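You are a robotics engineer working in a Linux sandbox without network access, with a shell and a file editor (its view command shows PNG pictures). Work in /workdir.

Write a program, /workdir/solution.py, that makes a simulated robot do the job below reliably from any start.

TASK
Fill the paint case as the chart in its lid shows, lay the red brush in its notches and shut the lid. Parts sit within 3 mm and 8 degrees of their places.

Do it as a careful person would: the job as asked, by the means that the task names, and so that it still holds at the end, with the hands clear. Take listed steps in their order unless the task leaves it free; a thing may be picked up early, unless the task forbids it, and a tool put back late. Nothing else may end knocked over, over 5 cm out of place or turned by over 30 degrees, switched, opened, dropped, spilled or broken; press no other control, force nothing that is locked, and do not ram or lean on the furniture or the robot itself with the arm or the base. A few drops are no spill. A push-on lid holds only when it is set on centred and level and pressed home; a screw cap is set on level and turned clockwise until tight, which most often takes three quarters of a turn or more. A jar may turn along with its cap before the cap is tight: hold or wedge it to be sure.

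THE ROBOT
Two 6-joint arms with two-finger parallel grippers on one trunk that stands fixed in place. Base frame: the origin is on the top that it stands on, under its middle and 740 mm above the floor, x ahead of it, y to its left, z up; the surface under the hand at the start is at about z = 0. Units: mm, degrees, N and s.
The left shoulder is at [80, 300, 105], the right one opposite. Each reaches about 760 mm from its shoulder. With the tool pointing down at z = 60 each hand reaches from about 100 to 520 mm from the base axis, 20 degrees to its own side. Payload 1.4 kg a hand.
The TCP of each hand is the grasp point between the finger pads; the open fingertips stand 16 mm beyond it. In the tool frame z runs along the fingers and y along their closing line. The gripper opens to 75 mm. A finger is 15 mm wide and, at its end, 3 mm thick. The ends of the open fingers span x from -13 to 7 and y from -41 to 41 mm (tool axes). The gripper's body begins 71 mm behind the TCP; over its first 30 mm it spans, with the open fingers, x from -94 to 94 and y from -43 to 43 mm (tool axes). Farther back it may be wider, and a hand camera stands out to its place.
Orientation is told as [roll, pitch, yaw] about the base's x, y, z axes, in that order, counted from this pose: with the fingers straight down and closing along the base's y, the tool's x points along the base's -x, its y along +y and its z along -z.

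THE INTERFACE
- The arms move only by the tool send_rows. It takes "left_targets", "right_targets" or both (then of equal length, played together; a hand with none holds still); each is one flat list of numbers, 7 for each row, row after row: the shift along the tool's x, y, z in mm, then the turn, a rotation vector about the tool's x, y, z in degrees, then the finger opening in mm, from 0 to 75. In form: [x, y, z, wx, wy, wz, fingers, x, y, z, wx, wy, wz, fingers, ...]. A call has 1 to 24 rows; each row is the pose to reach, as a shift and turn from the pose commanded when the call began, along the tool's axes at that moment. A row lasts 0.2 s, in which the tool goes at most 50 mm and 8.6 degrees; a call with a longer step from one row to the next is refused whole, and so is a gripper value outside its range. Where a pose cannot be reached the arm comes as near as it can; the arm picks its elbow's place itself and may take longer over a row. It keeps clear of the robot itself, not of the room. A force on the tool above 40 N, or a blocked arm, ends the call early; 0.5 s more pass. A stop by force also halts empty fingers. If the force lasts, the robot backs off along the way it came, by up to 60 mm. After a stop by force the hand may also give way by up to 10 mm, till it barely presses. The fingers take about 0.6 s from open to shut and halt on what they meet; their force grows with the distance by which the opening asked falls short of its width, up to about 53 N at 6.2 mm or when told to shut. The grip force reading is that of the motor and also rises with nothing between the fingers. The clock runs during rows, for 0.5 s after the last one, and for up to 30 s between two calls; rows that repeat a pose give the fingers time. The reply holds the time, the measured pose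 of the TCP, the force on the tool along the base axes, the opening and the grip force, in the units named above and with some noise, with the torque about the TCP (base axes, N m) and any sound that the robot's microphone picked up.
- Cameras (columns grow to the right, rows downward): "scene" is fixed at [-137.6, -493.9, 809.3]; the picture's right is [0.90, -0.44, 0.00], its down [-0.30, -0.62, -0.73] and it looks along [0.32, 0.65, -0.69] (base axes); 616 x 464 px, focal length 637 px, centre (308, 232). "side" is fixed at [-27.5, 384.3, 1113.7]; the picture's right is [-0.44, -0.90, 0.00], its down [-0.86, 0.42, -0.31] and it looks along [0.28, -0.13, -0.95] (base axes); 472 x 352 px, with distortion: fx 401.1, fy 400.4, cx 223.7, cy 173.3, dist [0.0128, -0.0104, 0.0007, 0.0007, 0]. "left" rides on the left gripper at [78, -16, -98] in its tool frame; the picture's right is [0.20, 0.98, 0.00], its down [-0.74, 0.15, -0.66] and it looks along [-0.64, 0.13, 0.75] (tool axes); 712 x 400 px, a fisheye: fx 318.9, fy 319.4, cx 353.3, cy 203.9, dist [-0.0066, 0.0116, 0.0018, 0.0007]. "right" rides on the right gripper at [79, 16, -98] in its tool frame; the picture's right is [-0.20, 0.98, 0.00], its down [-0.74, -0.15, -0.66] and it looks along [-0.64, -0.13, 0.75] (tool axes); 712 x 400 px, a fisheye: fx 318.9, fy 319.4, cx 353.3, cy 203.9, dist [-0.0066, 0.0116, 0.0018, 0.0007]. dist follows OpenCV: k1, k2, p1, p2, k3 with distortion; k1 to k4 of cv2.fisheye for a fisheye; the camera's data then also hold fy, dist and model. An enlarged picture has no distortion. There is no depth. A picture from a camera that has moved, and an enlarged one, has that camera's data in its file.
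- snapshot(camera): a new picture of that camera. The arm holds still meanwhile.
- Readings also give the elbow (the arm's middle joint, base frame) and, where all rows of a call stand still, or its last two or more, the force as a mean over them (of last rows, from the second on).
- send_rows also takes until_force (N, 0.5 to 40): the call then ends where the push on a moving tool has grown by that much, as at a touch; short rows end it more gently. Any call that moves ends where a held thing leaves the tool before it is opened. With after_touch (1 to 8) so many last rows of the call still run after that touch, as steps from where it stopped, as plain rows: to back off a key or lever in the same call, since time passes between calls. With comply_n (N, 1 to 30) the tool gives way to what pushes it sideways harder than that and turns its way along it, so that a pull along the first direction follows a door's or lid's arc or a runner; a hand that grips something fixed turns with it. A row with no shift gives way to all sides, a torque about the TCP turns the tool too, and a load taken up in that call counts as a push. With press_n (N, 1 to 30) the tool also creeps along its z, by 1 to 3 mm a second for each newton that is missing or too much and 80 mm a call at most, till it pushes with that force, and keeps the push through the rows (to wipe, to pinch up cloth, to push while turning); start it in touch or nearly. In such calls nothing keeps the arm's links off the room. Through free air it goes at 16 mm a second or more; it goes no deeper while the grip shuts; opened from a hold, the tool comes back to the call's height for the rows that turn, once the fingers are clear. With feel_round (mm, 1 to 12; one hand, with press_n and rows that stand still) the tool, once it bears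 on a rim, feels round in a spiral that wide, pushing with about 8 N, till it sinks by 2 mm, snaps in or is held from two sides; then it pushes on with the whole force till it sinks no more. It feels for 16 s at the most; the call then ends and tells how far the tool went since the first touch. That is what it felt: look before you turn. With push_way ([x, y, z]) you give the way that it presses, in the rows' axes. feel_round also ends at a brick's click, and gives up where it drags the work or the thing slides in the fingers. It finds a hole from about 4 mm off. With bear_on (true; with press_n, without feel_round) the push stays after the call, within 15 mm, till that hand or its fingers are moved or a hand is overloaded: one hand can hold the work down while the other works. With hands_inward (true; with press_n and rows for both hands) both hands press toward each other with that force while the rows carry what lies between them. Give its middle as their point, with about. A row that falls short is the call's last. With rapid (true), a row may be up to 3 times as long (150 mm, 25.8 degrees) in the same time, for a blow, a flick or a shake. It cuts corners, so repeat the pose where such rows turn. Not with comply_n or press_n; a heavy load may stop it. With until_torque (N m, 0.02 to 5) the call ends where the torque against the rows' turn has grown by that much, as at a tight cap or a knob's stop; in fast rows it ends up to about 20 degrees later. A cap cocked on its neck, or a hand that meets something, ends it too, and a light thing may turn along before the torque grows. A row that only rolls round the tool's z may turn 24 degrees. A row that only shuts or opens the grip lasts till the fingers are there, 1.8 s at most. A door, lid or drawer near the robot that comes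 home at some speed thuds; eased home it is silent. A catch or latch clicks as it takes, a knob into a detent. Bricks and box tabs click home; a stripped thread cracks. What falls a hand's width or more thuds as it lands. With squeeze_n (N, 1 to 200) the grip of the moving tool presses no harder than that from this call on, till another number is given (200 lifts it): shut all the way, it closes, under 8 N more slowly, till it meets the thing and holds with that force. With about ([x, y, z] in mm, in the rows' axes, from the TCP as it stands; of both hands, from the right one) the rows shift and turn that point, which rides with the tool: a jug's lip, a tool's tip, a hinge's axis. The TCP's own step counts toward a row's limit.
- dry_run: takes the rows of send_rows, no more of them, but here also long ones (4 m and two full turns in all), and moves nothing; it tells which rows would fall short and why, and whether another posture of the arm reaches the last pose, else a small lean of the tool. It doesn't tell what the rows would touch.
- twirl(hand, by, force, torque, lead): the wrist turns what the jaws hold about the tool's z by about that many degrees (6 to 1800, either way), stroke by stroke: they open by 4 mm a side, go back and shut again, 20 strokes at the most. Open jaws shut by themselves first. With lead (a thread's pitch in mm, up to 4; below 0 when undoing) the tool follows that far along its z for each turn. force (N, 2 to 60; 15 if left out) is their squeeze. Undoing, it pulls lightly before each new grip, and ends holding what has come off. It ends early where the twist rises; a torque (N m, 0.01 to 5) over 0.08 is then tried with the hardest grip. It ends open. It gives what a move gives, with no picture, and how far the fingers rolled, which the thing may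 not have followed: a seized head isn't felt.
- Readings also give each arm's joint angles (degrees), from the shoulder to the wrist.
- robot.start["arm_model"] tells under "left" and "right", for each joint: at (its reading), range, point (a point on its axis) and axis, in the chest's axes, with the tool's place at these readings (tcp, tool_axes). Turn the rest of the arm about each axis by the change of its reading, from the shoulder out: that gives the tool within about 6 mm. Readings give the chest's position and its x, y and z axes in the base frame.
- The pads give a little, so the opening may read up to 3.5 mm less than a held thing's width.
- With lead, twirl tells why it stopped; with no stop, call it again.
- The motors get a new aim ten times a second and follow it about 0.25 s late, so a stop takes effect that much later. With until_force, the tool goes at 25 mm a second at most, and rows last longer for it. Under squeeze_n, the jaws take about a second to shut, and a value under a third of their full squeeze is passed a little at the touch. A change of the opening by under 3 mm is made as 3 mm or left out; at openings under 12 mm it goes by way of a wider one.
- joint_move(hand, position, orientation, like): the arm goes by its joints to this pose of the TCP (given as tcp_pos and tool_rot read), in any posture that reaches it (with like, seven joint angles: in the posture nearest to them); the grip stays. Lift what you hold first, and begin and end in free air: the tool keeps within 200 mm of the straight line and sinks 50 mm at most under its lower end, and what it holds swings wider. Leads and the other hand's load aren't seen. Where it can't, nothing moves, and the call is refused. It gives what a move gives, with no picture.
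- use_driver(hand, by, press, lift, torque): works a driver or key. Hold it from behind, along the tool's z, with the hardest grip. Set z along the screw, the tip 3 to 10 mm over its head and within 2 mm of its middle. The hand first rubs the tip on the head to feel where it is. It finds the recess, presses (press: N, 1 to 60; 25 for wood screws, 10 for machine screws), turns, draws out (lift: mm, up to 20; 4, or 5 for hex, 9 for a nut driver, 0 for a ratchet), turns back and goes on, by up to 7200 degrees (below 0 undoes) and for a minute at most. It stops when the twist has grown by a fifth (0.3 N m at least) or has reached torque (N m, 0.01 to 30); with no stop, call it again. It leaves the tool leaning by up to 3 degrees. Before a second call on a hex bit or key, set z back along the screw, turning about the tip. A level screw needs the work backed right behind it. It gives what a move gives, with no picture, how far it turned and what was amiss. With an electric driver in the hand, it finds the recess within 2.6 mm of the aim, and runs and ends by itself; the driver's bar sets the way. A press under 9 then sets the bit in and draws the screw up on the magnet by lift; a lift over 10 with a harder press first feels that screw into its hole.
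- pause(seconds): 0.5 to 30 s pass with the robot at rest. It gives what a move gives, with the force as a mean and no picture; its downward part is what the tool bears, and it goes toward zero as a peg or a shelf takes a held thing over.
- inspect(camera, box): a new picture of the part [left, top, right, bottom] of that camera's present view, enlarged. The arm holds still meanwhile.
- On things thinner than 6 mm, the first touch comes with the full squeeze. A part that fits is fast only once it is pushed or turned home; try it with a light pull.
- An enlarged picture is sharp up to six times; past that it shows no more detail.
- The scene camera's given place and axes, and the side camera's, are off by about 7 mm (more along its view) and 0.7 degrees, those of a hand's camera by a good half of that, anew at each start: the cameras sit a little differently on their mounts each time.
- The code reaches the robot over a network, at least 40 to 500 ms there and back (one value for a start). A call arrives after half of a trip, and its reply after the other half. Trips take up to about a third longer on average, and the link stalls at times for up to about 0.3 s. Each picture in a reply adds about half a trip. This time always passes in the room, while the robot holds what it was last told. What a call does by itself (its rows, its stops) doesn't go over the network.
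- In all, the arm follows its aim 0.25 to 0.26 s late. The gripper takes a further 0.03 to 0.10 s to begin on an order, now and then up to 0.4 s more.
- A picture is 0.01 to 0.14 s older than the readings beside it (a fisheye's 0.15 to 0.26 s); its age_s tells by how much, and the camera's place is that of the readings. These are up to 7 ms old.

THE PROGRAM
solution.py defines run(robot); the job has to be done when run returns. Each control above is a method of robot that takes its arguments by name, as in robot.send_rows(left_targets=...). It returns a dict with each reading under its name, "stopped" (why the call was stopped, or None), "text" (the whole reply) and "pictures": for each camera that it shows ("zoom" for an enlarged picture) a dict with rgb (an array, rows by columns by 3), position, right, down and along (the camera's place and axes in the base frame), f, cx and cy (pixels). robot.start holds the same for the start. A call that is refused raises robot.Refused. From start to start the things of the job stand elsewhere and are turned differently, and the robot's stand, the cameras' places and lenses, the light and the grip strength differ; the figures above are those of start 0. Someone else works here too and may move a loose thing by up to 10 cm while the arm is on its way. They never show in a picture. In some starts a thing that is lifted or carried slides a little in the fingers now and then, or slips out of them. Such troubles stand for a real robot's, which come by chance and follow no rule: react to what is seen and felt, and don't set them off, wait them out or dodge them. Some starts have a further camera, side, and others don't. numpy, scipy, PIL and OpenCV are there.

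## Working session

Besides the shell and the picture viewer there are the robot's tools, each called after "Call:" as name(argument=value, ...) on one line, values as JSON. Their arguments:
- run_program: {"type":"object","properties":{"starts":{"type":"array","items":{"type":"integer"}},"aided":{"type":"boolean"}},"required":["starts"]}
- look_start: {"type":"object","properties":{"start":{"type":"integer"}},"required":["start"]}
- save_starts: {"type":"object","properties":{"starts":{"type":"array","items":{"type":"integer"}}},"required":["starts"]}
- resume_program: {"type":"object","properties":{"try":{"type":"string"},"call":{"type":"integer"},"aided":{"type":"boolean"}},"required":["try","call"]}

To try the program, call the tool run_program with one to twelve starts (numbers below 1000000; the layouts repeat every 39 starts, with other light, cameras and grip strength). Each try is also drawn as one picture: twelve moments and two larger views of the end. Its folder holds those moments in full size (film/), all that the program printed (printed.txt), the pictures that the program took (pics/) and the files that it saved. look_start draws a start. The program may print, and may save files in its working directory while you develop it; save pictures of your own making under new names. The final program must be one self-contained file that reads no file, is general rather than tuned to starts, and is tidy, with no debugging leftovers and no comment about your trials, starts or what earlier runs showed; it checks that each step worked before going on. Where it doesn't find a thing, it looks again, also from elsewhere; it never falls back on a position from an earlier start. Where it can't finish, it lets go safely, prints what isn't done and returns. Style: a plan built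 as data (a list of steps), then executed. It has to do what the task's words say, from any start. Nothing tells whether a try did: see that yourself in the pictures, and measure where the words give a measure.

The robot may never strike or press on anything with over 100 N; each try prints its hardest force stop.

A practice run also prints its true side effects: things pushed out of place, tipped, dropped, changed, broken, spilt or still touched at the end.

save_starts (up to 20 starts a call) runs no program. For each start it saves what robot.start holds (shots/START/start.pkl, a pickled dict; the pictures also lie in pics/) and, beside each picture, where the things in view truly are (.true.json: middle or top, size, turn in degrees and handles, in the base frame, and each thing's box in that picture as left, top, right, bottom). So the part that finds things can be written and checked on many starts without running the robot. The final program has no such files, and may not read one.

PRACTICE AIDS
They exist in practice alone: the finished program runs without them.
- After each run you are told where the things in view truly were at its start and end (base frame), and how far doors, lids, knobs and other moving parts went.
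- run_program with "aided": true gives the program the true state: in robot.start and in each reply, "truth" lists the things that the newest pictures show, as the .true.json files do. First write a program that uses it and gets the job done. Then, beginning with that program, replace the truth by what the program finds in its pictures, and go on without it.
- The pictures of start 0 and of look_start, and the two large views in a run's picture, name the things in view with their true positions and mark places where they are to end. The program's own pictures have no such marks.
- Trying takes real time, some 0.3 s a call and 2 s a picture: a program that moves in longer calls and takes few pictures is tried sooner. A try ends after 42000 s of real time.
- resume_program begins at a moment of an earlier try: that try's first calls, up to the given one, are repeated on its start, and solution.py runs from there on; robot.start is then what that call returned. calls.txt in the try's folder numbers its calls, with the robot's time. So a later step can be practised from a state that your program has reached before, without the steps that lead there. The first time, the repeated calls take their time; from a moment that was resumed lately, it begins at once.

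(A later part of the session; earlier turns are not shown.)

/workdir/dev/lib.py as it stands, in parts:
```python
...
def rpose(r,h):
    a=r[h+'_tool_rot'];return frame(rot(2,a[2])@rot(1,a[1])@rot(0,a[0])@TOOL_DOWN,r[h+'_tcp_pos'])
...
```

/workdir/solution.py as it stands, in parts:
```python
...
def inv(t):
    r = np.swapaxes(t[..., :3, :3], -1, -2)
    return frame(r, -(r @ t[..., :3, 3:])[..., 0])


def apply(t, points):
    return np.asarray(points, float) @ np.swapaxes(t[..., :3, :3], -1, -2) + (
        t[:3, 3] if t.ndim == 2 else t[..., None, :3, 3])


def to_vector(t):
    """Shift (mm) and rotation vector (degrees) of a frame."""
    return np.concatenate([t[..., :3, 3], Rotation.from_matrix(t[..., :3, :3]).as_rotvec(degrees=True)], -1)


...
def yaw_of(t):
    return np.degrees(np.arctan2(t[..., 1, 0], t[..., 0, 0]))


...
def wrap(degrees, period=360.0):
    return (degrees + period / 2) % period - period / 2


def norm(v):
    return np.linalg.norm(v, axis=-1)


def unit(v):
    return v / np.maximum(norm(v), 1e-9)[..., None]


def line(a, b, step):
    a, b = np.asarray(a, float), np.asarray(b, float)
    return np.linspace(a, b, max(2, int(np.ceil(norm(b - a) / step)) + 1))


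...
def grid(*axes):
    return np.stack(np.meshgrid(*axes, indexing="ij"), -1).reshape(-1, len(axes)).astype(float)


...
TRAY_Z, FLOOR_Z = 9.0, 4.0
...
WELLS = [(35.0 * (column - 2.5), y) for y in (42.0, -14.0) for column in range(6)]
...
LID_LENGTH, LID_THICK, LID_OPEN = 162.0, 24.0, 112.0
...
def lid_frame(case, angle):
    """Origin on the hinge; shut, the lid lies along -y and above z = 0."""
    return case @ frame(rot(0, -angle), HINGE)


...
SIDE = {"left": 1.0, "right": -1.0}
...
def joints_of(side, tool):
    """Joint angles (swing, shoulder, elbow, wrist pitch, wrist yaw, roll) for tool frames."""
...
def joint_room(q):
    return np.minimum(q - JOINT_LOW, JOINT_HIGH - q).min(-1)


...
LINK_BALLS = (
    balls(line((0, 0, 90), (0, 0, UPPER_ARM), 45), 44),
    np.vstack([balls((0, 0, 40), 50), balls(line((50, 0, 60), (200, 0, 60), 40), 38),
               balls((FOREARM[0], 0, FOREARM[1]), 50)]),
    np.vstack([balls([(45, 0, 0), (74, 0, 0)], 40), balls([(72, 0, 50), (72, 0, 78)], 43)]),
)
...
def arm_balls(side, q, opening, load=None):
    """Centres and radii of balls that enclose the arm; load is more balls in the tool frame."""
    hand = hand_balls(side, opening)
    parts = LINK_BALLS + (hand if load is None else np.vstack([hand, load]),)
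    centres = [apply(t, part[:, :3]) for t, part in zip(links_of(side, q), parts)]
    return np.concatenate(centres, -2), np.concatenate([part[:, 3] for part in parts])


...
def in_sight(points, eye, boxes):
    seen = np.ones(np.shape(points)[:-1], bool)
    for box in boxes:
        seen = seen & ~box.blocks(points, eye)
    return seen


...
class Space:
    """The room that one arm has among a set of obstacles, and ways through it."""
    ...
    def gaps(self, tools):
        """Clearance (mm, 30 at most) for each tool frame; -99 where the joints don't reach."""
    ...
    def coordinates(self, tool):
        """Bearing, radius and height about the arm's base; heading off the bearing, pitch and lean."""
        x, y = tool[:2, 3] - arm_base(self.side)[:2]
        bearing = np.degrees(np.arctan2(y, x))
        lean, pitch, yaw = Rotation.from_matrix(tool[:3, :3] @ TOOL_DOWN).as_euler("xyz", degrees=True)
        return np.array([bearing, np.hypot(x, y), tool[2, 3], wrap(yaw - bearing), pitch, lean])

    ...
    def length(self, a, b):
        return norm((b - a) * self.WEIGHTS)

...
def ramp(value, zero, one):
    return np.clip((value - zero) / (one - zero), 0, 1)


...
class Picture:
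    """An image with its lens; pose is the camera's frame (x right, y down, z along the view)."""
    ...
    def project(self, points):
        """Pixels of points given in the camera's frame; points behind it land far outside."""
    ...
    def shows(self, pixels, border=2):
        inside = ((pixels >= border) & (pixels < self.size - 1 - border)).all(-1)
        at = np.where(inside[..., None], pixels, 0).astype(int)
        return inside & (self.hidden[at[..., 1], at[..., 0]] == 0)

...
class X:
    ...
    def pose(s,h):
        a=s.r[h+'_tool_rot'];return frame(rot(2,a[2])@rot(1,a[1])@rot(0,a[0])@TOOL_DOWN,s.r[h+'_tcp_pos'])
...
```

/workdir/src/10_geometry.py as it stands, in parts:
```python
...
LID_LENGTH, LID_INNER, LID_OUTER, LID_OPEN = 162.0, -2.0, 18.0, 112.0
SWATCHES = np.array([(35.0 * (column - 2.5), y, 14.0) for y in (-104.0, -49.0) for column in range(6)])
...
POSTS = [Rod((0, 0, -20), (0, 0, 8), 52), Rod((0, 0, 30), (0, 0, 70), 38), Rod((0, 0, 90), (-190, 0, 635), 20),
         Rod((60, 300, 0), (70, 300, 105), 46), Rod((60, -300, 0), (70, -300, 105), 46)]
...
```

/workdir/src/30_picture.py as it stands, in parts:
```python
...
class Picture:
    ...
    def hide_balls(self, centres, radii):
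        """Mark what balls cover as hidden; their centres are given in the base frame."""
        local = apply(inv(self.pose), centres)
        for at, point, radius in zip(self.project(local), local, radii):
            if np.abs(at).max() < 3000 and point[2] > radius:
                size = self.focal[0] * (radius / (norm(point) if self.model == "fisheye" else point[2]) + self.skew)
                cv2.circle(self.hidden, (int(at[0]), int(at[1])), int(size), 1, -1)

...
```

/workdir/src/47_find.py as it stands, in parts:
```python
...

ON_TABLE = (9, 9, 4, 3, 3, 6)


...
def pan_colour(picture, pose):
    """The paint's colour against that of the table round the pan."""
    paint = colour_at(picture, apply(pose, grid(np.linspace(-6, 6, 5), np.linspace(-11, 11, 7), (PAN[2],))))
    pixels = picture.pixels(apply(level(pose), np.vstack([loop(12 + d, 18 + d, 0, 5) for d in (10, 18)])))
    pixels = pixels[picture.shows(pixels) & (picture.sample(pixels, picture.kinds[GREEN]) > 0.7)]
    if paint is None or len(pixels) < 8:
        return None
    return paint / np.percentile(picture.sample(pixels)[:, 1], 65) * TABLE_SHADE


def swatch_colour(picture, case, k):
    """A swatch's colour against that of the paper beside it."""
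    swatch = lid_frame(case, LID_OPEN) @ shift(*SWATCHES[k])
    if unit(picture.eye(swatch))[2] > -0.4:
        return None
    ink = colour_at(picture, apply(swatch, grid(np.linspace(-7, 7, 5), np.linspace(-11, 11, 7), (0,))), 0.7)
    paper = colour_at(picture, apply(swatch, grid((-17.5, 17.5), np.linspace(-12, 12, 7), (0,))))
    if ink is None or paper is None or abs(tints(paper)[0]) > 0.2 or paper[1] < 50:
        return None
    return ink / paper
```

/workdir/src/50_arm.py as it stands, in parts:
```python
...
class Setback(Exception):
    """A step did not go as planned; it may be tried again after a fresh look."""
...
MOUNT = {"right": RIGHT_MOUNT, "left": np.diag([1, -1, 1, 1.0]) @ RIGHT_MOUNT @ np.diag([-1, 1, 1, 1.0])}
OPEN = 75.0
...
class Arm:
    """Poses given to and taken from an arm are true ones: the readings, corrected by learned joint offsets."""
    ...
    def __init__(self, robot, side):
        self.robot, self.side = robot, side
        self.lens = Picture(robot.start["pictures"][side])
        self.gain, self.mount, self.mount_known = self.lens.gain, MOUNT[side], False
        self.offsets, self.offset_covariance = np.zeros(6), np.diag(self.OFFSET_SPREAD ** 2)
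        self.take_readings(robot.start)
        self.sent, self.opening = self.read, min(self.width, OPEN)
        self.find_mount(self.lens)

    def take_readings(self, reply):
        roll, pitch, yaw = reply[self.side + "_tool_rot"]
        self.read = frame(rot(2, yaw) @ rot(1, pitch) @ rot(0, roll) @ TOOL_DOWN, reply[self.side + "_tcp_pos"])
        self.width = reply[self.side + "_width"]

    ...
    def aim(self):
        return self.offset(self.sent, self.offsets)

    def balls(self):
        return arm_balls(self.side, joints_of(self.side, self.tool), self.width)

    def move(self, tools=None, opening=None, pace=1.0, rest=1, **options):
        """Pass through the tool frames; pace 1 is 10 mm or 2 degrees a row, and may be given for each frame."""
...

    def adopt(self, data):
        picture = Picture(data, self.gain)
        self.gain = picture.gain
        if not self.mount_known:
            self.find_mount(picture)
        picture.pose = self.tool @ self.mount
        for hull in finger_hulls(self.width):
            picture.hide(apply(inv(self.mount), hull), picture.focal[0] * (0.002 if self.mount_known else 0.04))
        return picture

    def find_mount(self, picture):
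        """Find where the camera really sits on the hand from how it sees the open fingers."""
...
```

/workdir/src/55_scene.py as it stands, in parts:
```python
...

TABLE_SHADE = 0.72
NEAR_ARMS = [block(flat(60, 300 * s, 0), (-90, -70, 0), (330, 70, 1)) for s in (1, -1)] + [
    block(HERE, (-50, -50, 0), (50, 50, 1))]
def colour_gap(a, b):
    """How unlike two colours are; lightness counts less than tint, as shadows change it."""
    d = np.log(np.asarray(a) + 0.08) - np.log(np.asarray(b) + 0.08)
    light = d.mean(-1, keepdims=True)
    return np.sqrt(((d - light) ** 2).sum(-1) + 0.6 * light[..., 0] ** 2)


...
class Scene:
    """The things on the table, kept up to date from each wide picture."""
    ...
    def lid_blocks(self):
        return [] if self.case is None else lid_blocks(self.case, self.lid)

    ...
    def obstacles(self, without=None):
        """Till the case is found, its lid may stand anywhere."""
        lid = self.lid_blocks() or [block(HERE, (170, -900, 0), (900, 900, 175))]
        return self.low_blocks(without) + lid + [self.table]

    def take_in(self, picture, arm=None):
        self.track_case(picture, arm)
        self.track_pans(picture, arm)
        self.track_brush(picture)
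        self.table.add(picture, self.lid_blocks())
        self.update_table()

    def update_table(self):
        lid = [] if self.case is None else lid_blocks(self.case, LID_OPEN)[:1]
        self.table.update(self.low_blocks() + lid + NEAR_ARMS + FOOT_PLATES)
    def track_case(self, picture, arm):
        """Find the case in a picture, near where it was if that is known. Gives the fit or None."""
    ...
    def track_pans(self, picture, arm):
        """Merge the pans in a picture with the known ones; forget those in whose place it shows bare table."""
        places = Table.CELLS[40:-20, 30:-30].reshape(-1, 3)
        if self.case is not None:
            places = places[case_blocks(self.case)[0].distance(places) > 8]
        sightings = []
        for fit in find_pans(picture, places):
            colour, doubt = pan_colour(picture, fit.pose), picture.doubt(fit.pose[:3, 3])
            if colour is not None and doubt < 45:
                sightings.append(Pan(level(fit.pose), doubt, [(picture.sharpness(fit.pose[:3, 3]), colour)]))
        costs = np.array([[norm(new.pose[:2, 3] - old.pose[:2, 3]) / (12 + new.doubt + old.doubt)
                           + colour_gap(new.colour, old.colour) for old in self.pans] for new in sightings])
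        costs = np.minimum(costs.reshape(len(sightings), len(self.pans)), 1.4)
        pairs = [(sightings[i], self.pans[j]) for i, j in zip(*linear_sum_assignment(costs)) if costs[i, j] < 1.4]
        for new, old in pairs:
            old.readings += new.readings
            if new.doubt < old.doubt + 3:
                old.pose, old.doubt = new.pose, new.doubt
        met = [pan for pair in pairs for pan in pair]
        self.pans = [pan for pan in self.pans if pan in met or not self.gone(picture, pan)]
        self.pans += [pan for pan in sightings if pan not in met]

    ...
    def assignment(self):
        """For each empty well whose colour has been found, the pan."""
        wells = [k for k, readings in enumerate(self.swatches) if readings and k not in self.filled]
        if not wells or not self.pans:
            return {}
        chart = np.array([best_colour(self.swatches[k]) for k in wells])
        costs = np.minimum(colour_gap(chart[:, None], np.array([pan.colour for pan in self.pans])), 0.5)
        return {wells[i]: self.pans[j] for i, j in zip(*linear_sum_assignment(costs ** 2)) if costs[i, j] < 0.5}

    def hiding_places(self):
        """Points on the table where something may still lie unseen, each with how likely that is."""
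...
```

```bash
cd /workdir; ls runs/014_start25 runs/014_start25/pics | head -24; head -5 runs/014_start25/calls.txt; cat runs/014_start25/pics/004_zoom.json 2>/dev/null | head -c 400; cd dev; python - <<'E'
from lib import *
cols,chart=pickle.load(open('cols.pkl','rb'))
C=np.array([np.median([c for n,j,c in chart if j==k],0) for k in range(12)])
P=np.array([c for n,c in cols]);D=colour_gap(P[:,None],C);a=D.argmin(1)
for k in range(12):
    S=np.array([c for n,j,c in chart if j==k]);Q=P[a==k]
    print(k,C[k],'sw gap',np.round(np.percentile(colour_gap(S,C[k]),[50,100]),2),'| pan',len(Q),np.median(Q,0),np.round(np.percentile(colour_gap(Q,C[k]),[50,90,100]),2),'margin',np.round((np.sort(D[a==k],1)[:,1]-D[a==k].min(1)).min(),2),'nearest',np.round(np.sort(colour_gap(C,C[k]))[1],2))
E
```

```text
runs/014_start25:
calls.txt
film
film.png
log.pkl
pics
printed.txt
solution.py

runs/014_start25/pics:
000_left.json
000_left.png
000_right.json
000_right.png
000_scene.json
000_scene.png
000_side.json
000_side.png
003_zoom.json
003_zoom.png
005_zoom.json
005_zoom.png
010_zoom.json
010_zoom.png
1 5.2 s send_rows
2 5.5 s inspect
3 8.1 s send_rows
4 8.4 s inspect
5 10.8 s send_rows
numpy/_core/fromnumeric.py:3860: RuntimeWarning: Mean of empty slice.
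  return _methods._mean(a, axis=axis, dtype=dtype,
numpy/_core/_methods.py:136: RuntimeWarning: invalid value encountered in divide
  ret = um.true_divide(
Traceback (most recent call last):
  File "<stdin>", line 7, in <module>
IndexError: index -1 is out of bounds for axis 0 with size 0
```

```bash
cd /workdir/dev; cat > t_col.py <<'E'
from lib import *
import warnings;warnings.simplefilter('ignore')
cols,chart=pickle.load(open('cols.pkl','rb'))
C=np.array([np.median([c for n,j,c in chart if j==k],0) for k in range(12)])
P=np.array([c for n,c in cols]);D=colour_gap(P[:,None],C);a=D.argmin(1)
for k in range(12):
    S=np.array([c for n,j,c in chart if j==k]);Q=P[a==k]
    if not len(Q): print(k,C[k],'none');continue
    print(k,C[k],'sw gap',np.round(np.percentile(colour_gap(S,C[k]),[50,100]),2),'| pan',len(Q),np.median(Q,0),np.round(np.percentile(colour_gap(Q,C[k]),[50,90,100]),2),'margin',np.round((np.sort(D[a==k],1)[:,1]-D[a==k].min(1)).min(),2),'nearest',np.round(np.sort(colour_gap(C,C[k]))[1],2))
E
python t_col.py
```

```text
0 [1.   0.82 0.04] none
1 [0.9  0.48 0.1 ] sw gap [0.13 0.33] | pan 42 [1.04 0.5  0.17] [0.29 0.31 0.34] margin 0.11 nearest 0.64
2 [0.71 0.16 0.15] sw gap [0.05 0.2 ] | pan 13 [0.83 0.23 0.21] [0.19 0.25 0.26] margin 0.24 nearest 0.61
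3 [0.91 0.53 0.67] sw gap [0.03 0.15] | pan 24 [1.01 0.54 0.65] [0.1  0.11 0.12] margin 0.33 nearest 0.39
4 [0.37 0.22 0.56] sw gap [0.04 0.11] | pan 9 [0.44 0.27 0.55] [0.15 0.19 0.21] margin 0.17 nearest 0.57
5 [0.15 0.31 0.68] sw gap [0.05 0.18] | pan 13 [0.24 0.34 0.63] [0.29 0.38 0.4 ] margin 0.04 nearest 0.49
6 [0.14 0.59 0.63] sw gap [0.1  0.25] | pan 6 [0.21 0.57 0.56] [0.24 0.3  0.32] margin 0.2 nearest 0.49
7 [0.19 0.53 0.18] sw gap [0.05 0.2 ] | pan 18 [0.27 0.57 0.23] [0.19 0.23 0.26] margin 0.36 nearest 0.76
8 [0.37 0.23 0.15] sw gap [0.03 0.21] | pan 19 [0.44 0.3  0.22] [0.17 0.19 0.22] margin 0.3 nearest 0.52
9 [0.54 0.55 0.58] sw gap [0.02 0.09] | pan 19 [0.6  0.58 0.57] [0.09 0.11 0.37] margin 0.05 nearest 0.39
10 [0.16 0.15 0.15] sw gap [0.04 0.08] | pan 8 [0.22 0.21 0.2 ] [0.17 0.19 0.21] margin 0.18 nearest 0.52
11 [1.04 1.05 1.07] none
```

```bash
cd /workdir; python - <<'E'
p='src/55_scene.py';s=open(p).read()
s=s.replace('np.log(np.asarray(a) + 0.08) - np.log(np.asarray(b) + 0.08)','np.log(np.asarray(a) + 0.2) - np.log(np.asarray(b) + 0.2)')
s=s.replace('TABLE_SHADE = 0.72\n','')
open(p,'w').write(s)
p='src/47_find.py';s=open(p).read()
s=s.replace('ON_TABLE = (9, 9, 4, 3, 3, 6)','ON_TABLE = (9, 9, 4, 3, 3, 6)\nTABLE_SHADE, PAINT_SHEEN = 0.72, 0.06')
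s=s.replace('65) * TABLE_SHADE','65) * TABLE_SHADE - PAINT_SHEEN')
s=s.replace('''"""The paint's colour against that of the table round the pan."""''','''"""The paint's colour as it would be on white paper, judged by the table round the pan."""''')
open(p,'w').write(s)
E
cd dev; python - <<'E'
import pickle
c,ch=pickle.load(open('cols.pkl','rb'));pickle.dump(([(n,x-.06) for n,x in c],ch),open('cols.pkl','wb'))
E
python t_col.py
cd ..; cat > src/60_job.py <<'E'


# ---------------------------------------------------------------------------
# Getting about and looking round
# ---------------------------------------------------------------------------

def other(side):
    return "right" if side == "left" else "left"


class Rig:
    """The two arms and the cameras in the scene."""

    def __init__(self, robot):
        self.robot, self.scene, self.rng = robot, Scene(), np.random.default_rng(0)
        self.arms = {side: Arm(robot, side) for side in SIDE}
        self.fixed = {name: Picture(data) for name, data in robot.start["pictures"].items() if name not in SIDE}

    def space(self, arm, opening=None, without=None, load=None, other_at=None):
        """The room for an arm; other_at is a tool frame at which to imagine the other arm."""
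        mate = self.arms[other(arm.side)]
        return Space(arm.side, self.scene.obstacles(without), arm.opening if opening is None else opening,
                     arm.load_balls() if load is None else load, mate.balls(other_at))

    def travel(self, arm, goal, **room):
        way = self.space(arm, **room).way(arm.aim, goal, self.rng)
        if way is None:
            raise Setback(f"no clear way for the {arm.side} arm")
        arm.move(way, pace=2.0 if arm.load else 3.5)

    def berth(self, arm):
        """A place near its own base where an arm is out of the way."""
        space = Space(arm.side, self.scene.obstacles(), OPEN)
        out = SIDE[arm.side]
        options = grid(np.array([30, 10, -10, -30]) * out, (190, 240), (130, 195), (0,), (-10,), (0,))
        tools = space.tools(options)
        return tools[np.argmax(np.minimum(space.gaps(tools), 20) - 0.1 * np.arange(len(tools)))]

    def park(self, arm):
        berth = self.berth(arm)
        if norm(arm.aim[:3, 3] - berth[:3, 3]) > 10 or norm(to_vector(inv(arm.aim) @ berth)[3:]) > 5:
            self.travel(arm, berth)

    def hide_robot(self, picture, looking=None):
        for arm in self.arms.values():
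            centres, radii = arm.balls()
            count = sum(map(len, LINK_BALLS[:2])) if arm is looking else len(radii)
            picture.hide_balls(centres[:count], np.maximum(radii[:count], 9))
        for post in POSTS:
            centres = line(post.a, post.b, 20)
            picture.hide_balls(centres, np.full(len(centres), post.radius))
        return picture

    def glance(self, arm):
        """Take in a wide picture from a hand's camera."""
        picture = self.hide_robot(arm.glance(), arm)
        return picture, self.scene.take_in(picture, arm)

    def zoom_fixed(self, name, middle, reach):
        """Take in a fixed camera's enlarged picture of a square on the table, if that is in its view."""
        lens = self.fixed[name]
        pixels = lens.pixels(middle + grid((-reach, reach), (-reach, reach), (0, 30)))
        low, high = np.clip(pixels.min(0), 0, lens.size), np.clip(pixels.max(0), 0, lens.size)
        if (high - low).min() > 25 and np.abs(pixels).max() < 5000:
            zoom = self.robot.inspect(camera=name, box=np.r_[low, high].astype(int).tolist())["pictures"]["zoom"]
            self.scene.take_in(self.hide_robot(Picture(zoom, lens.gain)))

    def scan_fixed(self):
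        """Go over the table with the fixed cameras wherever something may still be hiding."""
        for name, lens in self.fixed.items():
            picture = self.hide_robot(Picture(self.robot.snapshot(camera=name)["pictures"][name], lens.gain))
            self.scene.take_in(picture)
            tiles = list(grid((20, 290, 540), (-420, -140, 140, 420), (0,)))
            while tiles and not self.scene.complete():
                places, weights = self.scene.hiding_places()
                weights = weights * picture.shows(picture.pixels(places)) * (self.scene.table.at(
                    self.scene.table.to_edge, places) > 0) * in_sight(places, picture.pose[:3, 3], self.scene.lid_blocks())
                gains = [weights @ (np.abs(places - tile)[:, :2].max(1) < 150) for tile in tiles]
                if max(gains) < 1.0:
                    break
                self.zoom_fixed(name, tiles.pop(int(np.argmax(gains))), 175)

    def view(self, places, weights, normal=(0, 0, 1), sides=tuple(SIDE), least=0.5):
        """Move a hand to where its camera sees most of the places, and take that in. False if there is no such view."""
        if len(places) > 350:
            chosen = self.rng.choice(len(places), 350, p=weights / weights.sum())
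            places, weights = places[chosen], np.full(350, weights.sum() / 350)
        offers = []
        for arm in (self.arms[side] for side in sides):
            space = self.space(arm, OPEN)
            options = self.rng.uniform((-130, 130, 70, -118, -60, -40), (130, 620, 330, 118, 15, 40), (4000, 6))
            options = options[joint_room(joints_of(arm.side, space.tools(options))) > 6]
            cameras = space.tools(options) @ arm.mount
            way = cameras[:, None, :3, 3] - places
            worth = (arm.lens.shows(arm.lens.project(apply(inv(cameras), places)), 30) * ramp(norm(way), 640, 330)
                     * ramp((unit(way) * normal).sum(-1), 0.2, 0.6)
                     * in_sight(places, cameras[:, None, :3, 3], self.scene.lid_blocks()[:1])) @ weights
            rating = worth / (1 + space.length(options, space.coordinates(arm.aim)) / 2500)
            best = np.argsort(-rating)[:200]
            best = best[(space.gaps(space.tools(options[best])) > 18) & (worth[best] > least)]
            offers += [(rating[k], arm, space, space.tools(options[k])) for k in best[:3]]
        for _, arm, space, tool in sorted(offers, key=lambda offer: -offer[0]):
            way = space.way(arm.aim, tool, self.rng)
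            if way is not None:
                arm.move(way, OPEN, pace=3.5)
                self.glance(arm)
                return True
        return False
E
cat > src/70_survey.py <<'E'


# ---------------------------------------------------------------------------
# The steps of the job
# ---------------------------------------------------------------------------

def raise_hands(rig):
    """Note what the first pictures show, and lift both hands above the height of any open lid."""
    for picture in rig.fixed.values():
        rig.scene.take_in(rig.hide_robot(picture))
    for arm in rig.arms.values():
        rig.scene.take_in(rig.hide_robot(arm.adopt(rig.robot.start["pictures"][arm.side]), arm), arm)
    for arm in rig.arms.values():
        space = Space(arm.side, [], OPEN)
        bearing, radius, height = space.coordinates(arm.aim)[:3]
        arm.move(space.tools([(bearing, radius, max(height, 185), 0, -5, 0),
                              (bearing, radius - 50, max(height, 215), 0, -15, 0),
                              (bearing, 200, max(height, 215), 0, -15, 0)]), pace=3)
    rig.scan_fixed()


def find_the_case(rig):
    for _ in range(10):
        if rig.scene.case is None:
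            rig.view(*rig.scene.hiding_places())


def read_the_chart(rig):
    scene = rig.scene
    for _ in range(8):
        unread = [k for k, readings in enumerate(scene.swatches) if not readings]
        if unread:
            lid = lid_frame(scene.case, LID_OPEN)
            tray = apply(scene.case, grid(np.linspace(-100, 100, 4), (-40, 40), (TRAY_Z + 1,)))
            places = np.vstack([apply(lid, SWATCHES[unread] * (1, 1, 0) + (0, 0, LID_INNER - 1)), tray])
            normals = np.vstack([np.tile(-lid[:3, 2], (len(unread), 1)), np.tile((0, 0, 1), (len(tray), 1))])
            rig.view(places, np.r_[np.full(len(unread), 8 / len(unread)), np.ones(len(tray))], normals)


def find_the_parts(rig):
    for _ in range(12):
        if rig.scene.complete() or not rig.view(*rig.scene.hiding_places()):
            break
E
python - <<'E'
p='/workdir/src/55_scene.py';s=open(p).read()
s=s.replace('''    def take_in(self, picture, arm=None):
        self.track_case(picture, arm)
''','''    def complete(self):
        return self.brush is not None and len(self.assignment()) + len(self.filled) == len(WELLS)

    def take_in(self, picture, arm=None):
        """Bring everything up to date from a wide picture. Gives the case's fit in it, or None."""
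        case = self.track_case(picture, arm)
''')
s=s.replace('''        self.update_table()

    def update_table''','''        self.update_table()
        return case

    def update_table''')
s=s.replace('np.array([pan.colour for pan in self.pans])), 0.5)','np.array([pan.colour for pan in self.pans])), ALIKE)').replace('if costs[i, j] < 0.5}','if costs[i, j] < ALIKE}')
s=s.replace('NEAR_ARMS = ','ALIKE = 0.33\nNEAR_ARMS = ')
s=s.replace('+ colour_gap(new.colour, old.colour) for old','+ 2 * colour_gap(new.colour, old.colour) for old')
open(p,'w').write(s)
p='/workdir/src/50_arm.py';s=open(p).read()
s=s.replace('''        self.find_mount(self.lens)

''','''        self.load = None
        self.lens = self.adopt(robot.start["pictures"][side])

''')
s=s.replace('''        self.lens = Picture(robot.start["pictures"][side])
        self.gain, self.mount, self.mount_known = self.lens.gain, MOUNT[side], False
''','''        self.gain, self.mount, self.mount_known = np.ones(3, np.float32), MOUNT[side], False
''')
s=s.replace('''    def balls(self):
        return arm_balls(self.side, joints_of(self.side, self.tool), self.width)
''','''    def load_balls(self):
        return None if self.load is None else self.load.balls()

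    def balls(self, tool=None):
        return arm_balls(self.side, joints_of(self.side, self.tool if tool is None else tool), self.width,
                         self.load_balls())
''')
s=s.replace('''    def adopt(self, data):
        picture = Picture(data, self.gain)
''','''    def glance(self):
        reply = self.robot.snapshot(camera=self.side)
        self.take_readings(reply)
        return self.adopt(reply["pictures"][self.side])

    def adopt(self, data):
        picture = Picture(data, self.gain, 1.0 + 0.6 * np.sqrt(self.offset_covariance[3:5, 3:5].trace() / 2))
''')
open(p,'w').write(s)
E
cat > dev/harness.py <<'E'


# ---- development harness (not part of the solution) ----
import pickle, time, traceback, sys
np.set_printoptions(precision=1, suppress=True, linewidth=200)
class Proxy:
    def __init__(s, robot):
        s._r = robot; s.Refused = robot.Refused; s.log = []; s.truth = {}; s.npic = 0; s.t0 = time.time()
        s.start = robot.start; s._note('start', {}, robot.start); s.clock = 0
    def _note(s, name, kw, r):
        s.log.append((name, kw, {k: ({c: {a: b for a, b in p.items() if a != 'rgb'} for c, p in v.items()} if k == 'pictures' else v) for k, v in r.items()}))
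        s.npic += bool(r.get('pictures')); s.clock = r.get('clock', getattr(s, 'clock', 0))
        if r.get('truth') and r.get('pictures'): s.now = r['truth']
        if r.get('stopped'): dbg('STOP', name, r['stopped'][:200])
        for l in r.get('text', '').split('\n'):
            if 'sound' in l or 'heard' in l: dbg('SOUND', l[:150])
    def __getattr__(s, name):
        def call(**kw):
            r = getattr(s._r, name)(**kw); s._note(name, kw, r); return r
        return call
PX = None; DBG = []
def dbg(*a):
    DBG.append('[%d] ' % (len(PX.log) - 1 if PX else 0) + ' '.join(str(x) for x in a))
    if globals().get('LIVE'): print(DBG[-1])
def wrapm(cls, name, after):
    f = getattr(cls, name) if not isinstance(cls, dict) else cls[name]
    def g(*a, **k):
        r = f(*a, **k); after(r, *a, **k); return r
    if isinstance(cls, dict): cls[name] = g
    else: setattr(cls, name, g)
def terr(pose, name):
    T = [t for t in getattr(PX, 'now', []) if t['name'] == name]
    if pose is None or not T: return None
    t = min(T, key=lambda t: norm(pose[:2, 3] - t['centre'][:2]))
    return int(norm(pose[:2, 3] - t['centre'][:2])), int(round(wrap(yaw_of(pose) - t['yaw'], 180 if name == 'paint pan' else 360)))
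def _took(r, sc, picture, arm=None):
    dbg('pic', arm.side if arm else 'fixed', 'case', None if r is None else ('%.2f' % r.share, terr(r.pose, 'paint case')), 'pans', len(sc.pans), 'as', len(sc.assignment()), 'chart', sum(map(bool, sc.swatches)), 'brush', terr(sc.brush, 'watercolour brush') if sc.brush is not None else '-', arm.offsets if arm else '')
wrapm(Scene, 'take_in', _took)
_run = run
def run(robot):
    global PX
    PX = Proxy(robot)
    try: _run(PX)
    except Exception: traceback.print_exc(file=sys.stdout)
    finally:
        print('calls', len(PX.log), 'pics', PX.npic, 'clock', PX.clock, 'real %.0f' % (time.time() - PX.t0))
        if not globals().get('LIVE'):
            pickle.dump(PX.log, open('log.pkl', 'wb')); open('dbg.txt', 'w').write('\n'.join(DBG) + '\n')
E
cat > dev/exp_survey.py <<'E'


def run(robot):
    rig = Rig(robot)
    globals()['RIG'] = rig
    for step in (raise_hands, find_the_case, read_the_chart, find_the_parts):
        step(rig); dbg('done', step.__name__)
    sc = rig.scene
    print('pans', len(sc.pans), 'assigned', len(sc.assignment()), 'brush', sc.brush is not None, 'missing', set(range(12)) - set(sc.assignment()))
    pickle.dump(dict(case=sc.case, pans=[(p.pose, p.doubt, p.readings) for p in sc.pans], sw=sc.swatches, brush=sc.brush, bare=sc.table.bare, unseen=np.float16(sc.table.unseen)), open('scene.pkl', 'wb'))
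E
cat > dev/build.sh <<'E'
#!/bin/bash
# build.sh            -> final solution ; build.sh dev [extra files] -> with harness
cd /workdir
if [ "$1" = dev ]; then shift; cat src/*.py "$@" dev/harness.py > solution.py; else cat src/*.py > solution.py; fi
python -c "import ast;ast.parse(open('/workdir/solution.py').read())"
E
dev/build.sh dev dev/exp_survey.py; python -m pyflakes solution.py 2>&1 | head
```

```text
0 [1.   0.82 0.04] sw gap [0.08 0.45] | pan 14 [1.01 0.72 0.08] [0.18 0.22 0.23] margin 0.02 nearest 0.46
1 [0.9  0.48 0.1 ] sw gap [0.08 0.22] | pan 28 [0.97 0.43 0.12] [0.12 0.22 0.29] margin 0.01 nearest 0.46
2 [0.71 0.16 0.15] sw gap [0.03 0.13] | pan 13 [0.77 0.17 0.15] [0.07 0.09 0.12] margin 0.37 nearest 0.48
3 [0.91 0.53 0.67] sw gap [0.03 0.13] | pan 24 [0.95 0.48 0.59] [0.11 0.12 0.13] margin 0.27 nearest 0.34
4 [0.37 0.22 0.56] sw gap [0.03 0.08] | pan 9 [0.38 0.21 0.49] [0.08 0.11 0.12] margin 0.26 nearest 0.45
5 [0.15 0.31 0.68] sw gap [0.04 0.13] | pan 13 [0.18 0.28 0.57] [0.15 0.21 0.23] margin 0.13 nearest 0.39
6 [0.14 0.59 0.63] sw gap [0.06 0.17] | pan 6 [0.15 0.51 0.5 ] [0.14 0.17 0.19] margin 0.21 nearest 0.39
7 [0.19 0.53 0.18] sw gap [0.04 0.14] | pan 18 [0.21 0.51 0.17] [0.07 0.1  0.13] margin 0.38 nearest 0.58
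8 [0.37 0.23 0.15] sw gap [0.02 0.14] | pan 19 [0.38 0.24 0.16] [0.03 0.04 0.06] margin 0.29 nearest 0.38
9 [0.54 0.55 0.58] sw gap [0.02 0.08] | pan 18 [0.54 0.52 0.51] [0.08 0.09 0.1 ] margin 0.23 nearest 0.34
10 [0.16 0.15 0.15] sw gap [0.03 0.05] | pan 9 [0.16 0.15 0.14] [0.03 0.09 0.2 ] margin 0.13 nearest 0.38
11 [1.04 1.05 1.07] none
python3.13: No module named pyflakes
```

```bash
cd /workdir; python - <<'E'
p='src/47_find.py';s=open(p).read()
s=s.replace('TABLE_SHADE, PAINT_SHEEN = 0.72, 0.06','TABLE_SHADE, PAINT_SHEEN, PAPER = 0.72, 0.06, (1.02, 0.92, 0.86)').replace('return ink / paper','return ink / paper * PAPER')
open(p,'w').write(s)
E
dev/build.sh dev dev/exp_survey.py
```

```text
(no output)
```

Call:
run_program(starts=[76,44,74], aided=true)

```text
start 76: the program ran to its end; ended at 7 s after 1 calls; force stops 0; side effects: none; picture: runs/015_start76/film.png
truly, at the start (base frame, mm): paint case middle [498.0, 2.0, 9.0], turned -90.0 degrees; paint pan middle [386.0, -252.0, 8.0], turned -2.0 degrees; paint pan middle [216.0, -128.0, 8.0], turned 161.0 degrees; paint pan middle [243.0, 364.0, 8.0], turned -177.0 degrees; paint pan middle [302.0, -254.0, 8.0], turned 15.0 degrees; paint pan middle [210.0, 103.0, 8.0], turned 172.0 degrees; paint pan middle [184.0, 4.0, 8.0], turned 116.0 degrees; paint pan middle [384.0, 189.0, 8.0], turned -20.0 degrees; paint pan middle [341.0, -325.0, 8.0], turned 89.0 degrees; paint pan middle [34.0, -161.0, 8.0], turned 0.0 degrees; paint pan middle [226.0, -324.0, 8.0], turned -100.0 degrees; paint pan middle [122.0, 25.0, 8.0], turned 31.0 degrees; paint pan middle [282.0, 266.0, 8.0], turned -89.0 degrees; watercolour brush middle [349.0, -134.0, 18.0], turned -84.0 degrees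; leaflet middle [554.0, 378.0, 133.0], turned -89.0 degrees; brush rest middle [349.0, -134.0, 10.0], turned -84.0 degrees
truly, at the end (base frame, mm): paint case middle [498.0, 2.0, 9.0], turned -90.0 degrees; paint pan middle [386.0, -252.0, 8.0], turned -2.0 degrees; paint pan middle [216.0, -128.0, 8.0], turned 161.0 degrees; paint pan middle [243.0, 364.0, 8.0], turned -177.0 degrees; paint pan middle [302.0, -254.0, 8.0], turned 15.0 degrees; paint pan middle [210.0, 103.0, 8.0], turned 172.0 degrees; paint pan middle [184.0, 4.0, 8.0], turned 116.0 degrees; paint pan middle [384.0, 189.0, 8.0], turned -20.0 degrees; paint pan middle [341.0, -325.0, 8.0], turned 89.0 degrees; paint pan middle [34.0, -161.0, 8.0], turned 0.0 degrees; paint pan middle [226.0, -324.0, 8.0], turned -100.0 degrees; paint pan middle [122.0, 25.0, 8.0], turned 31.0 degrees; paint pan middle [282.0, 266.0, 8.0], turned -89.0 degrees; watercolour brush middle [349.0, -134.0, 18.0], turned -84.0 degrees; leaflet middle [554.0, 378.0, 133.0], turned -89.0 degrees; brush rest middle [349.0, -134.0, 10.0], turned -84.0 degrees
Traceback (most recent call last):
  File "solution.py", line 1543, in run
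    try: _run(PX)
         ~~~~^^^^
  File "solution.py", line 1497, in run
    step(rig); dbg('done', step.__name__)
    ~~~~^^^^^
  File "solution.py", line 1463, in raise_hands
    arm.move(space.tools([(bearing, radius, max(height, 185), 0, -5, 0),
    ~~~~~~~~^^^^^^^^^^^^^^^^^^^^^^^^^^^^^^^^^^^^^^^^^^^^^^^^^^^^^^^^^^^^
  File "solution.py", line 1092, in move
    self.play(rows + rows[-1:] * rest, **options)
    ~~~~~~~~~^^^^^^^^^^^^^^^^^^^^^^^^^^^^^^^^^^^^
  File "solution.py", line 1104, in play
    raise Setback(reply["stopped"] or f"the {self.side} arm fell short of its aim")
<run_path>.Setback: the left arm fell short of its aim
calls 2 pics 1 clock 7.0 real 12

start 44: the program ran to its end; ended at 6 s after 1 calls; force stops 0; side effects: none; picture: runs/015_start44/film.png
truly, at the start (base frame, mm): paint case middle [367.0, 138.0, 9.0], turned 8.0 degrees; paint pan middle [289.0, -135.0, 8.0], turned 173.0 degrees; paint pan middle [87.0, -133.0, 8.0], turned -99.0 degrees; paint pan middle [174.0, 109.0, 8.0], turned 129.0 degrees; paint pan middle [459.0, -182.0, 8.0], turned 80.0 degrees; paint pan middle [375.0, 348.0, 8.0], turned -80.0 degrees; paint pan middle [163.0, 234.0, 8.0], turned 34.0 degrees; paint pan middle [265.0, -15.0, 8.0], turned -84.0 degrees; paint pan middle [273.0, -218.0, 8.0], turned -14.0 degrees; paint pan middle [199.0, -104.0, 8.0], turned -175.0 degrees; paint pan middle [348.0, 451.0, 8.0], turned -113.0 degrees; paint pan middle [101.0, 469.0, 8.0], turned 84.0 degrees; watercolour brush middle [380.0, -123.0, 18.0], turned -77.0 degrees; paint case lid middle [349.0, 260.0, 84.0], turned to 112.0 degrees (shut 0.0, open 112.0); brush rest middle [380.0, -123.0, 10.0], turned -77.0 degrees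; leaflet middle [608.0, 479.0, 133.0], turned -93.0 degrees
truly, at the end (base frame, mm): paint case middle [367.0, 138.0, 9.0], turned 8.0 degrees; paint pan middle [289.0, -135.0, 8.0], turned 173.0 degrees; paint pan middle [87.0, -133.0, 8.0], turned -99.0 degrees; paint pan middle [174.0, 109.0, 8.0], turned 129.0 degrees; paint pan middle [459.0, -182.0, 8.0], turned 80.0 degrees; paint pan middle [375.0, 348.0, 8.0], turned -80.0 degrees; paint pan middle [163.0, 234.0, 8.0], turned 34.0 degrees; paint pan middle [265.0, -15.0, 8.0], turned -84.0 degrees; paint pan middle [273.0, -218.0, 8.0], turned -14.0 degrees; paint pan middle [199.0, -104.0, 8.0], turned -175.0 degrees; paint pan middle [348.0, 451.0, 8.0], turned -113.0 degrees; paint pan middle [101.0, 469.0, 8.0], turned 84.0 degrees; watercolour brush middle [380.0, -123.0, 18.0], turned -77.0 degrees; paint case lid middle [349.0, 260.0, 84.0], turned to 112.0 degrees (shut 0.0, open 112.0); brush rest middle [380.0, -123.0, 10.0], turned -77.0 degrees; leaflet middle [608.0, 479.0, 133.0], turned -93.0 degrees
truly, parts that move: paint case lid turns from 0 (shut) to 112 (open) degrees: 112 at the start, 112 to 112 on the way, 112 at the end
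Traceback (most recent call last):
  File "solution.py", line 1543, in run
    try: _run(PX)
         ~~~~^^^^
  File "solution.py", line 1497, in run
    step(rig); dbg('done', step.__name__)
    ~~~~^^^^^
  File "solution.py", line 1463, in raise_hands
    arm.move(space.tools([(bearing, radius, max(height, 185), 0, -5, 0),
    ~~~~~~~~^^^^^^^^^^^^^^^^^^^^^^^^^^^^^^^^^^^^^^^^^^^^^^^^^^^^^^^^^^^^
  File "solution.py", line 1092, in move
    self.play(rows + rows[-1:] * rest, **options)
    ~~~~~~~~~^^^^^^^^^^^^^^^^^^^^^^^^^^^^^^^^^^^^
  File "solution.py", line 1104, in play
    raise Setback(reply["stopped"] or f"the {self.side} arm fell short of its aim")
<run_path>.Setback: the left arm fell short of its aim
calls 2 pics 1 clock 6.1 real 11

start 74: the program ran to its end; ended at 6 s after 1 calls; force stops 0; side effects: none; picture: runs/015_start74/film.png
truly, at the start (base frame, mm): paint case middle [282.0, 85.0, 9.0], turned -131.0 degrees; paint pan middle [20.0, -143.0, 8.0], turned 138.0 degrees; paint pan middle [369.0, -75.0, 8.0], turned -45.0 degrees; paint pan middle [410.0, 182.0, 8.0], turned -122.0 degrees; paint pan middle [359.0, -198.0, 8.0], turned 51.0 degrees; paint pan middle [407.0, 423.0, 8.0], turned 38.0 degrees; paint pan middle [541.0, 468.0, 8.0], turned -114.0 degrees; paint pan middle [480.0, 24.0, 8.0], turned -87.0 degrees; paint pan middle [98.0, -140.0, 8.0], turned -172.0 degrees; paint pan middle [36.0, 151.0, 8.0], turned -104.0 degrees; paint pan middle [-118.0, -24.0, 8.0], turned 161.0 degrees; paint pan middle [463.0, 194.0, 8.0], turned 36.0 degrees; paint pan middle [318.0, 293.0, 8.0], turned 30.0 degrees; watercolour brush middle [191.0, -141.0, 18.0], turned -135.0 degrees; paint case lid middle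 [375.0, 5.0, 84.0], turned to 112.0 degrees (shut 0.0, open 112.0); brush rest middle [191.0, -141.0, 10.0], turned -135.0 degrees
truly, at the end (base frame, mm): paint case middle [282.0, 85.0, 9.0], turned -131.0 degrees; paint pan middle [20.0, -143.0, 8.0], turned 138.0 degrees; paint pan middle [369.0, -75.0, 8.0], turned -45.0 degrees; paint pan middle [410.0, 182.0, 8.0], turned -122.0 degrees; paint pan middle [359.0, -198.0, 8.0], turned 51.0 degrees; paint pan middle [407.0, 423.0, 8.0], turned 38.0 degrees; paint pan middle [541.0, 468.0, 8.0], turned -114.0 degrees; paint pan middle [480.0, 24.0, 8.0], turned -87.0 degrees; paint pan middle [98.0, -140.0, 8.0], turned -172.0 degrees; paint pan middle [36.0, 151.0, 8.0], turned -104.0 degrees; paint pan middle [-118.0, -24.0, 8.0], turned 161.0 degrees; paint pan middle [463.0, 194.0, 8.0], turned 36.0 degrees; paint pan middle [318.0, 293.0, 8.0], turned 30.0 degrees; watercolour brush middle [191.0, -141.0, 18.0], turned -135.0 degrees; paint case lid middle [375.0, 5.0, 84.0], turned to 112.0 degrees (shut 0.0, open 112.0); brush rest middle [191.0, -141.0, 10.0], turned -135.0 degrees
truly, parts that move: paint case lid turns from 0 (shut) to 112 (open) degrees: 112 at the start, 112 to 112 on the way, 112 at the end
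Traceback (most recent call last):
  File "solution.py", line 1543, in run
    try: _run(PX)
         ~~~~^^^^
  File "solution.py", line 1497, in run
    step(rig); dbg('done', step.__name__)
    ~~~~^^^^^
  File "solution.py", line 1463, in raise_hands
    arm.move(space.tools([(bearing, radius, max(height, 185), 0, -5, 0),
    ~~~~~~~~^^^^^^^^^^^^^^^^^^^^^^^^^^^^^^^^^^^^^^^^^^^^^^^^^^^^^^^^^^^^
  File "solution.py", line 1092, in move
    self.play(rows + rows[-1:] * rest, **options)
    ~~~~~~~~~^^^^^^^^^^^^^^^^^^^^^^^^^^^^^^^^^^^^
  File "solution.py", line 1104, in play
    raise Setback(reply["stopped"] or f"the {self.side} arm fell short of its aim")
<run_path>.Setback: the left arm fell short of its aim
calls 2 pics 1 clock 5.6 real 11
```

```bash
cd /workdir/dev; python - <<'E'
from lib import *
sp=Space('left',[],75)
for z in (10,60,130,185,215,260,320):
    s=''
    for r in (100,140,180,220,260,300,340,400,460,520,580,640,700):
        P=np.arange(-80,61,5);ok=joint_room(joints_of('left',sp.tools(grid((0,),(r,),(z,),(0,),P,(0,)))))>4
        s+='%10s'%('%d:%d..%d'%(r//10,P[ok].min(),P[ok].max()) if ok.any() else '-')+' '
    print(z,s)
for n in range(0,39,4):
    s=pickle.load(open(f'/workdir/shots/{n}/start.pkl','rb'));print(s['left_tcp_pos'],s['right_tcp_pos'],end=' ')
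E
```

```text
10 10:-30..60 14:-40..55 18:-45..45 22:-50..40 26:-55..30 30:-60..25 34:-70..20 40:-75..10  46:-80..0 52:-80..-15 58:-80..-30 64:-80..-40 70:-80..-55 
60 10:-35..45 14:-45..40 18:-55..30 22:-60..25 26:-65..20 30:-70..15 34:-75..10  40:-80..5 46:-80..-5 52:-80..-20 58:-80..-30 64:-80..-45 70:-80..-60 
130  10:-45..0  14:-50..5 18:-60..10  22:-70..5  26:-80..5  30:-80..0  34:-80..0 40:-80..-10 46:-80..-15 52:-80..-25 58:-80..-40 64:-80..-50 70:-80..-65 
185 10:-50..-30 14:-60..-15 18:-65..-10 22:-75..-10 26:-80..-10 30:-80..-10 34:-80..-10 40:-80..-15 46:-80..-25 52:-80..-35 58:-80..-45 64:-80..-55 70:-80..-70 
215 10:-50..-35 14:-65..-25 18:-70..-20 22:-80..-15 26:-80..-15 30:-80..-15 34:-80..-20 40:-80..-20 46:-80..-30 52:-80..-40 58:-80..-50 64:-80..-60 70:-80..-75 
260 10:-50..-45 14:-65..-40 18:-80..-30 22:-80..-30 26:-80..-25 30:-80..-25 34:-80..-25 40:-80..-30 46:-80..-35 52:-80..-45 58:-80..-55 64:-80..-65 70:-80..-80 
320          - 14:-65..-50 18:-80..-45 22:-80..-40 26:-80..-40 30:-80..-40 34:-80..-40 40:-80..-40 46:-80..-45 52:-80..-55 58:-80..-65 64:-80..-75          - 
[398.7, 297.6, 126.6] [399.2, -297.6, 130.9] [398.4, 297.4, 131.9] [398.6, -297.3, 131.1] [399.8, 297.7, 117.0] [399.6, -297.8, 130.6] [398.1, 297.1, 131.4] [398.8, -297.6, 130.7] [398.9, 297.4, 131.6] [398.6, -297.7, 131.1] [398.9, 297.5, 133.8] [397.1, -297.9, 131.9] [397.9, 297.8, 133.2] [397.0, -297.6, 131.8] [399.0, 297.2, 124.6] [397.0, -297.4, 131.6] [158.5, 539.4, 132.3] [399.0, -297.3, 130.7] [398.6, 297.5, 132.2] [398.2, -297.8, 131.4] 
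```

```bash
cd /workdir/dev; python - <<'E'
from lib import *
for n in range(39):
    s=pickle.load(open(f'/workdir/shots/{n}/start.pkl','rb'))
    for h in SIDE:
        c=Space(h,[],75).coordinates(rpose(s,h))
        if abs(c[0])>3 or abs(c[1]-340)>10 or abs(c[2]-130)>10: print(n,h,c,s[h+'_width'])
    if n==0: print(s['arm_model']['left'].keys() if isinstance(s['arm_model']['left'],dict) else s['arm_model']['left'][0], [k for k in s if 'chest' in k])
    if abs(np.array(s['chest position'])-(0,0,105)).max()>2: print(n,s['chest position'])
E
```

```text
dict_keys(['at', 'range', 'point', 'axis', 'slides', 'tcp', 'tool_axes']) ['chest position', 'chest axes']
2 right [ 13.89 338.7  131.1  -13.49  -0.2    0.4 ] 75.0
3 left [ -0.39 339.11 111.     0.59  -0.3   -0.2 ] 75.0
6 left [ -0.49 339.71 114.1    0.59  -0.4   -0.4 ] 75.0
8 left [ -0.39 339.81 117.     0.69  -0.5   -0.3 ] 75.1
10 left [ -0.51 247.61 131.6    0.91  -0.2   -0.1 ] 75.1
14 right [  0.56 246.41 130.6   -0.76   0.1    0.3 ] 75.0
18 left [ -0.35 339.51 112.7    0.75  -0.4   -0.2 ] 75.0
25 left [ 67.73 259.13 134.2  -67.43   0.4    0.5 ] 75.0
29 left [ -0.52 339.71 115.2    0.62  -0.4   -0.4 ] 75.0
32 left [ 67.64 258.87 132.3  -67.44   0.3    0.4 ] 75.0
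33 right [ 13.85 337.93 131.1  -13.75  -0.1    0.3 ] 74.9
35 right [ 13.82 339.84 130.7  -13.42  -0.4    0.4 ] 74.9
```

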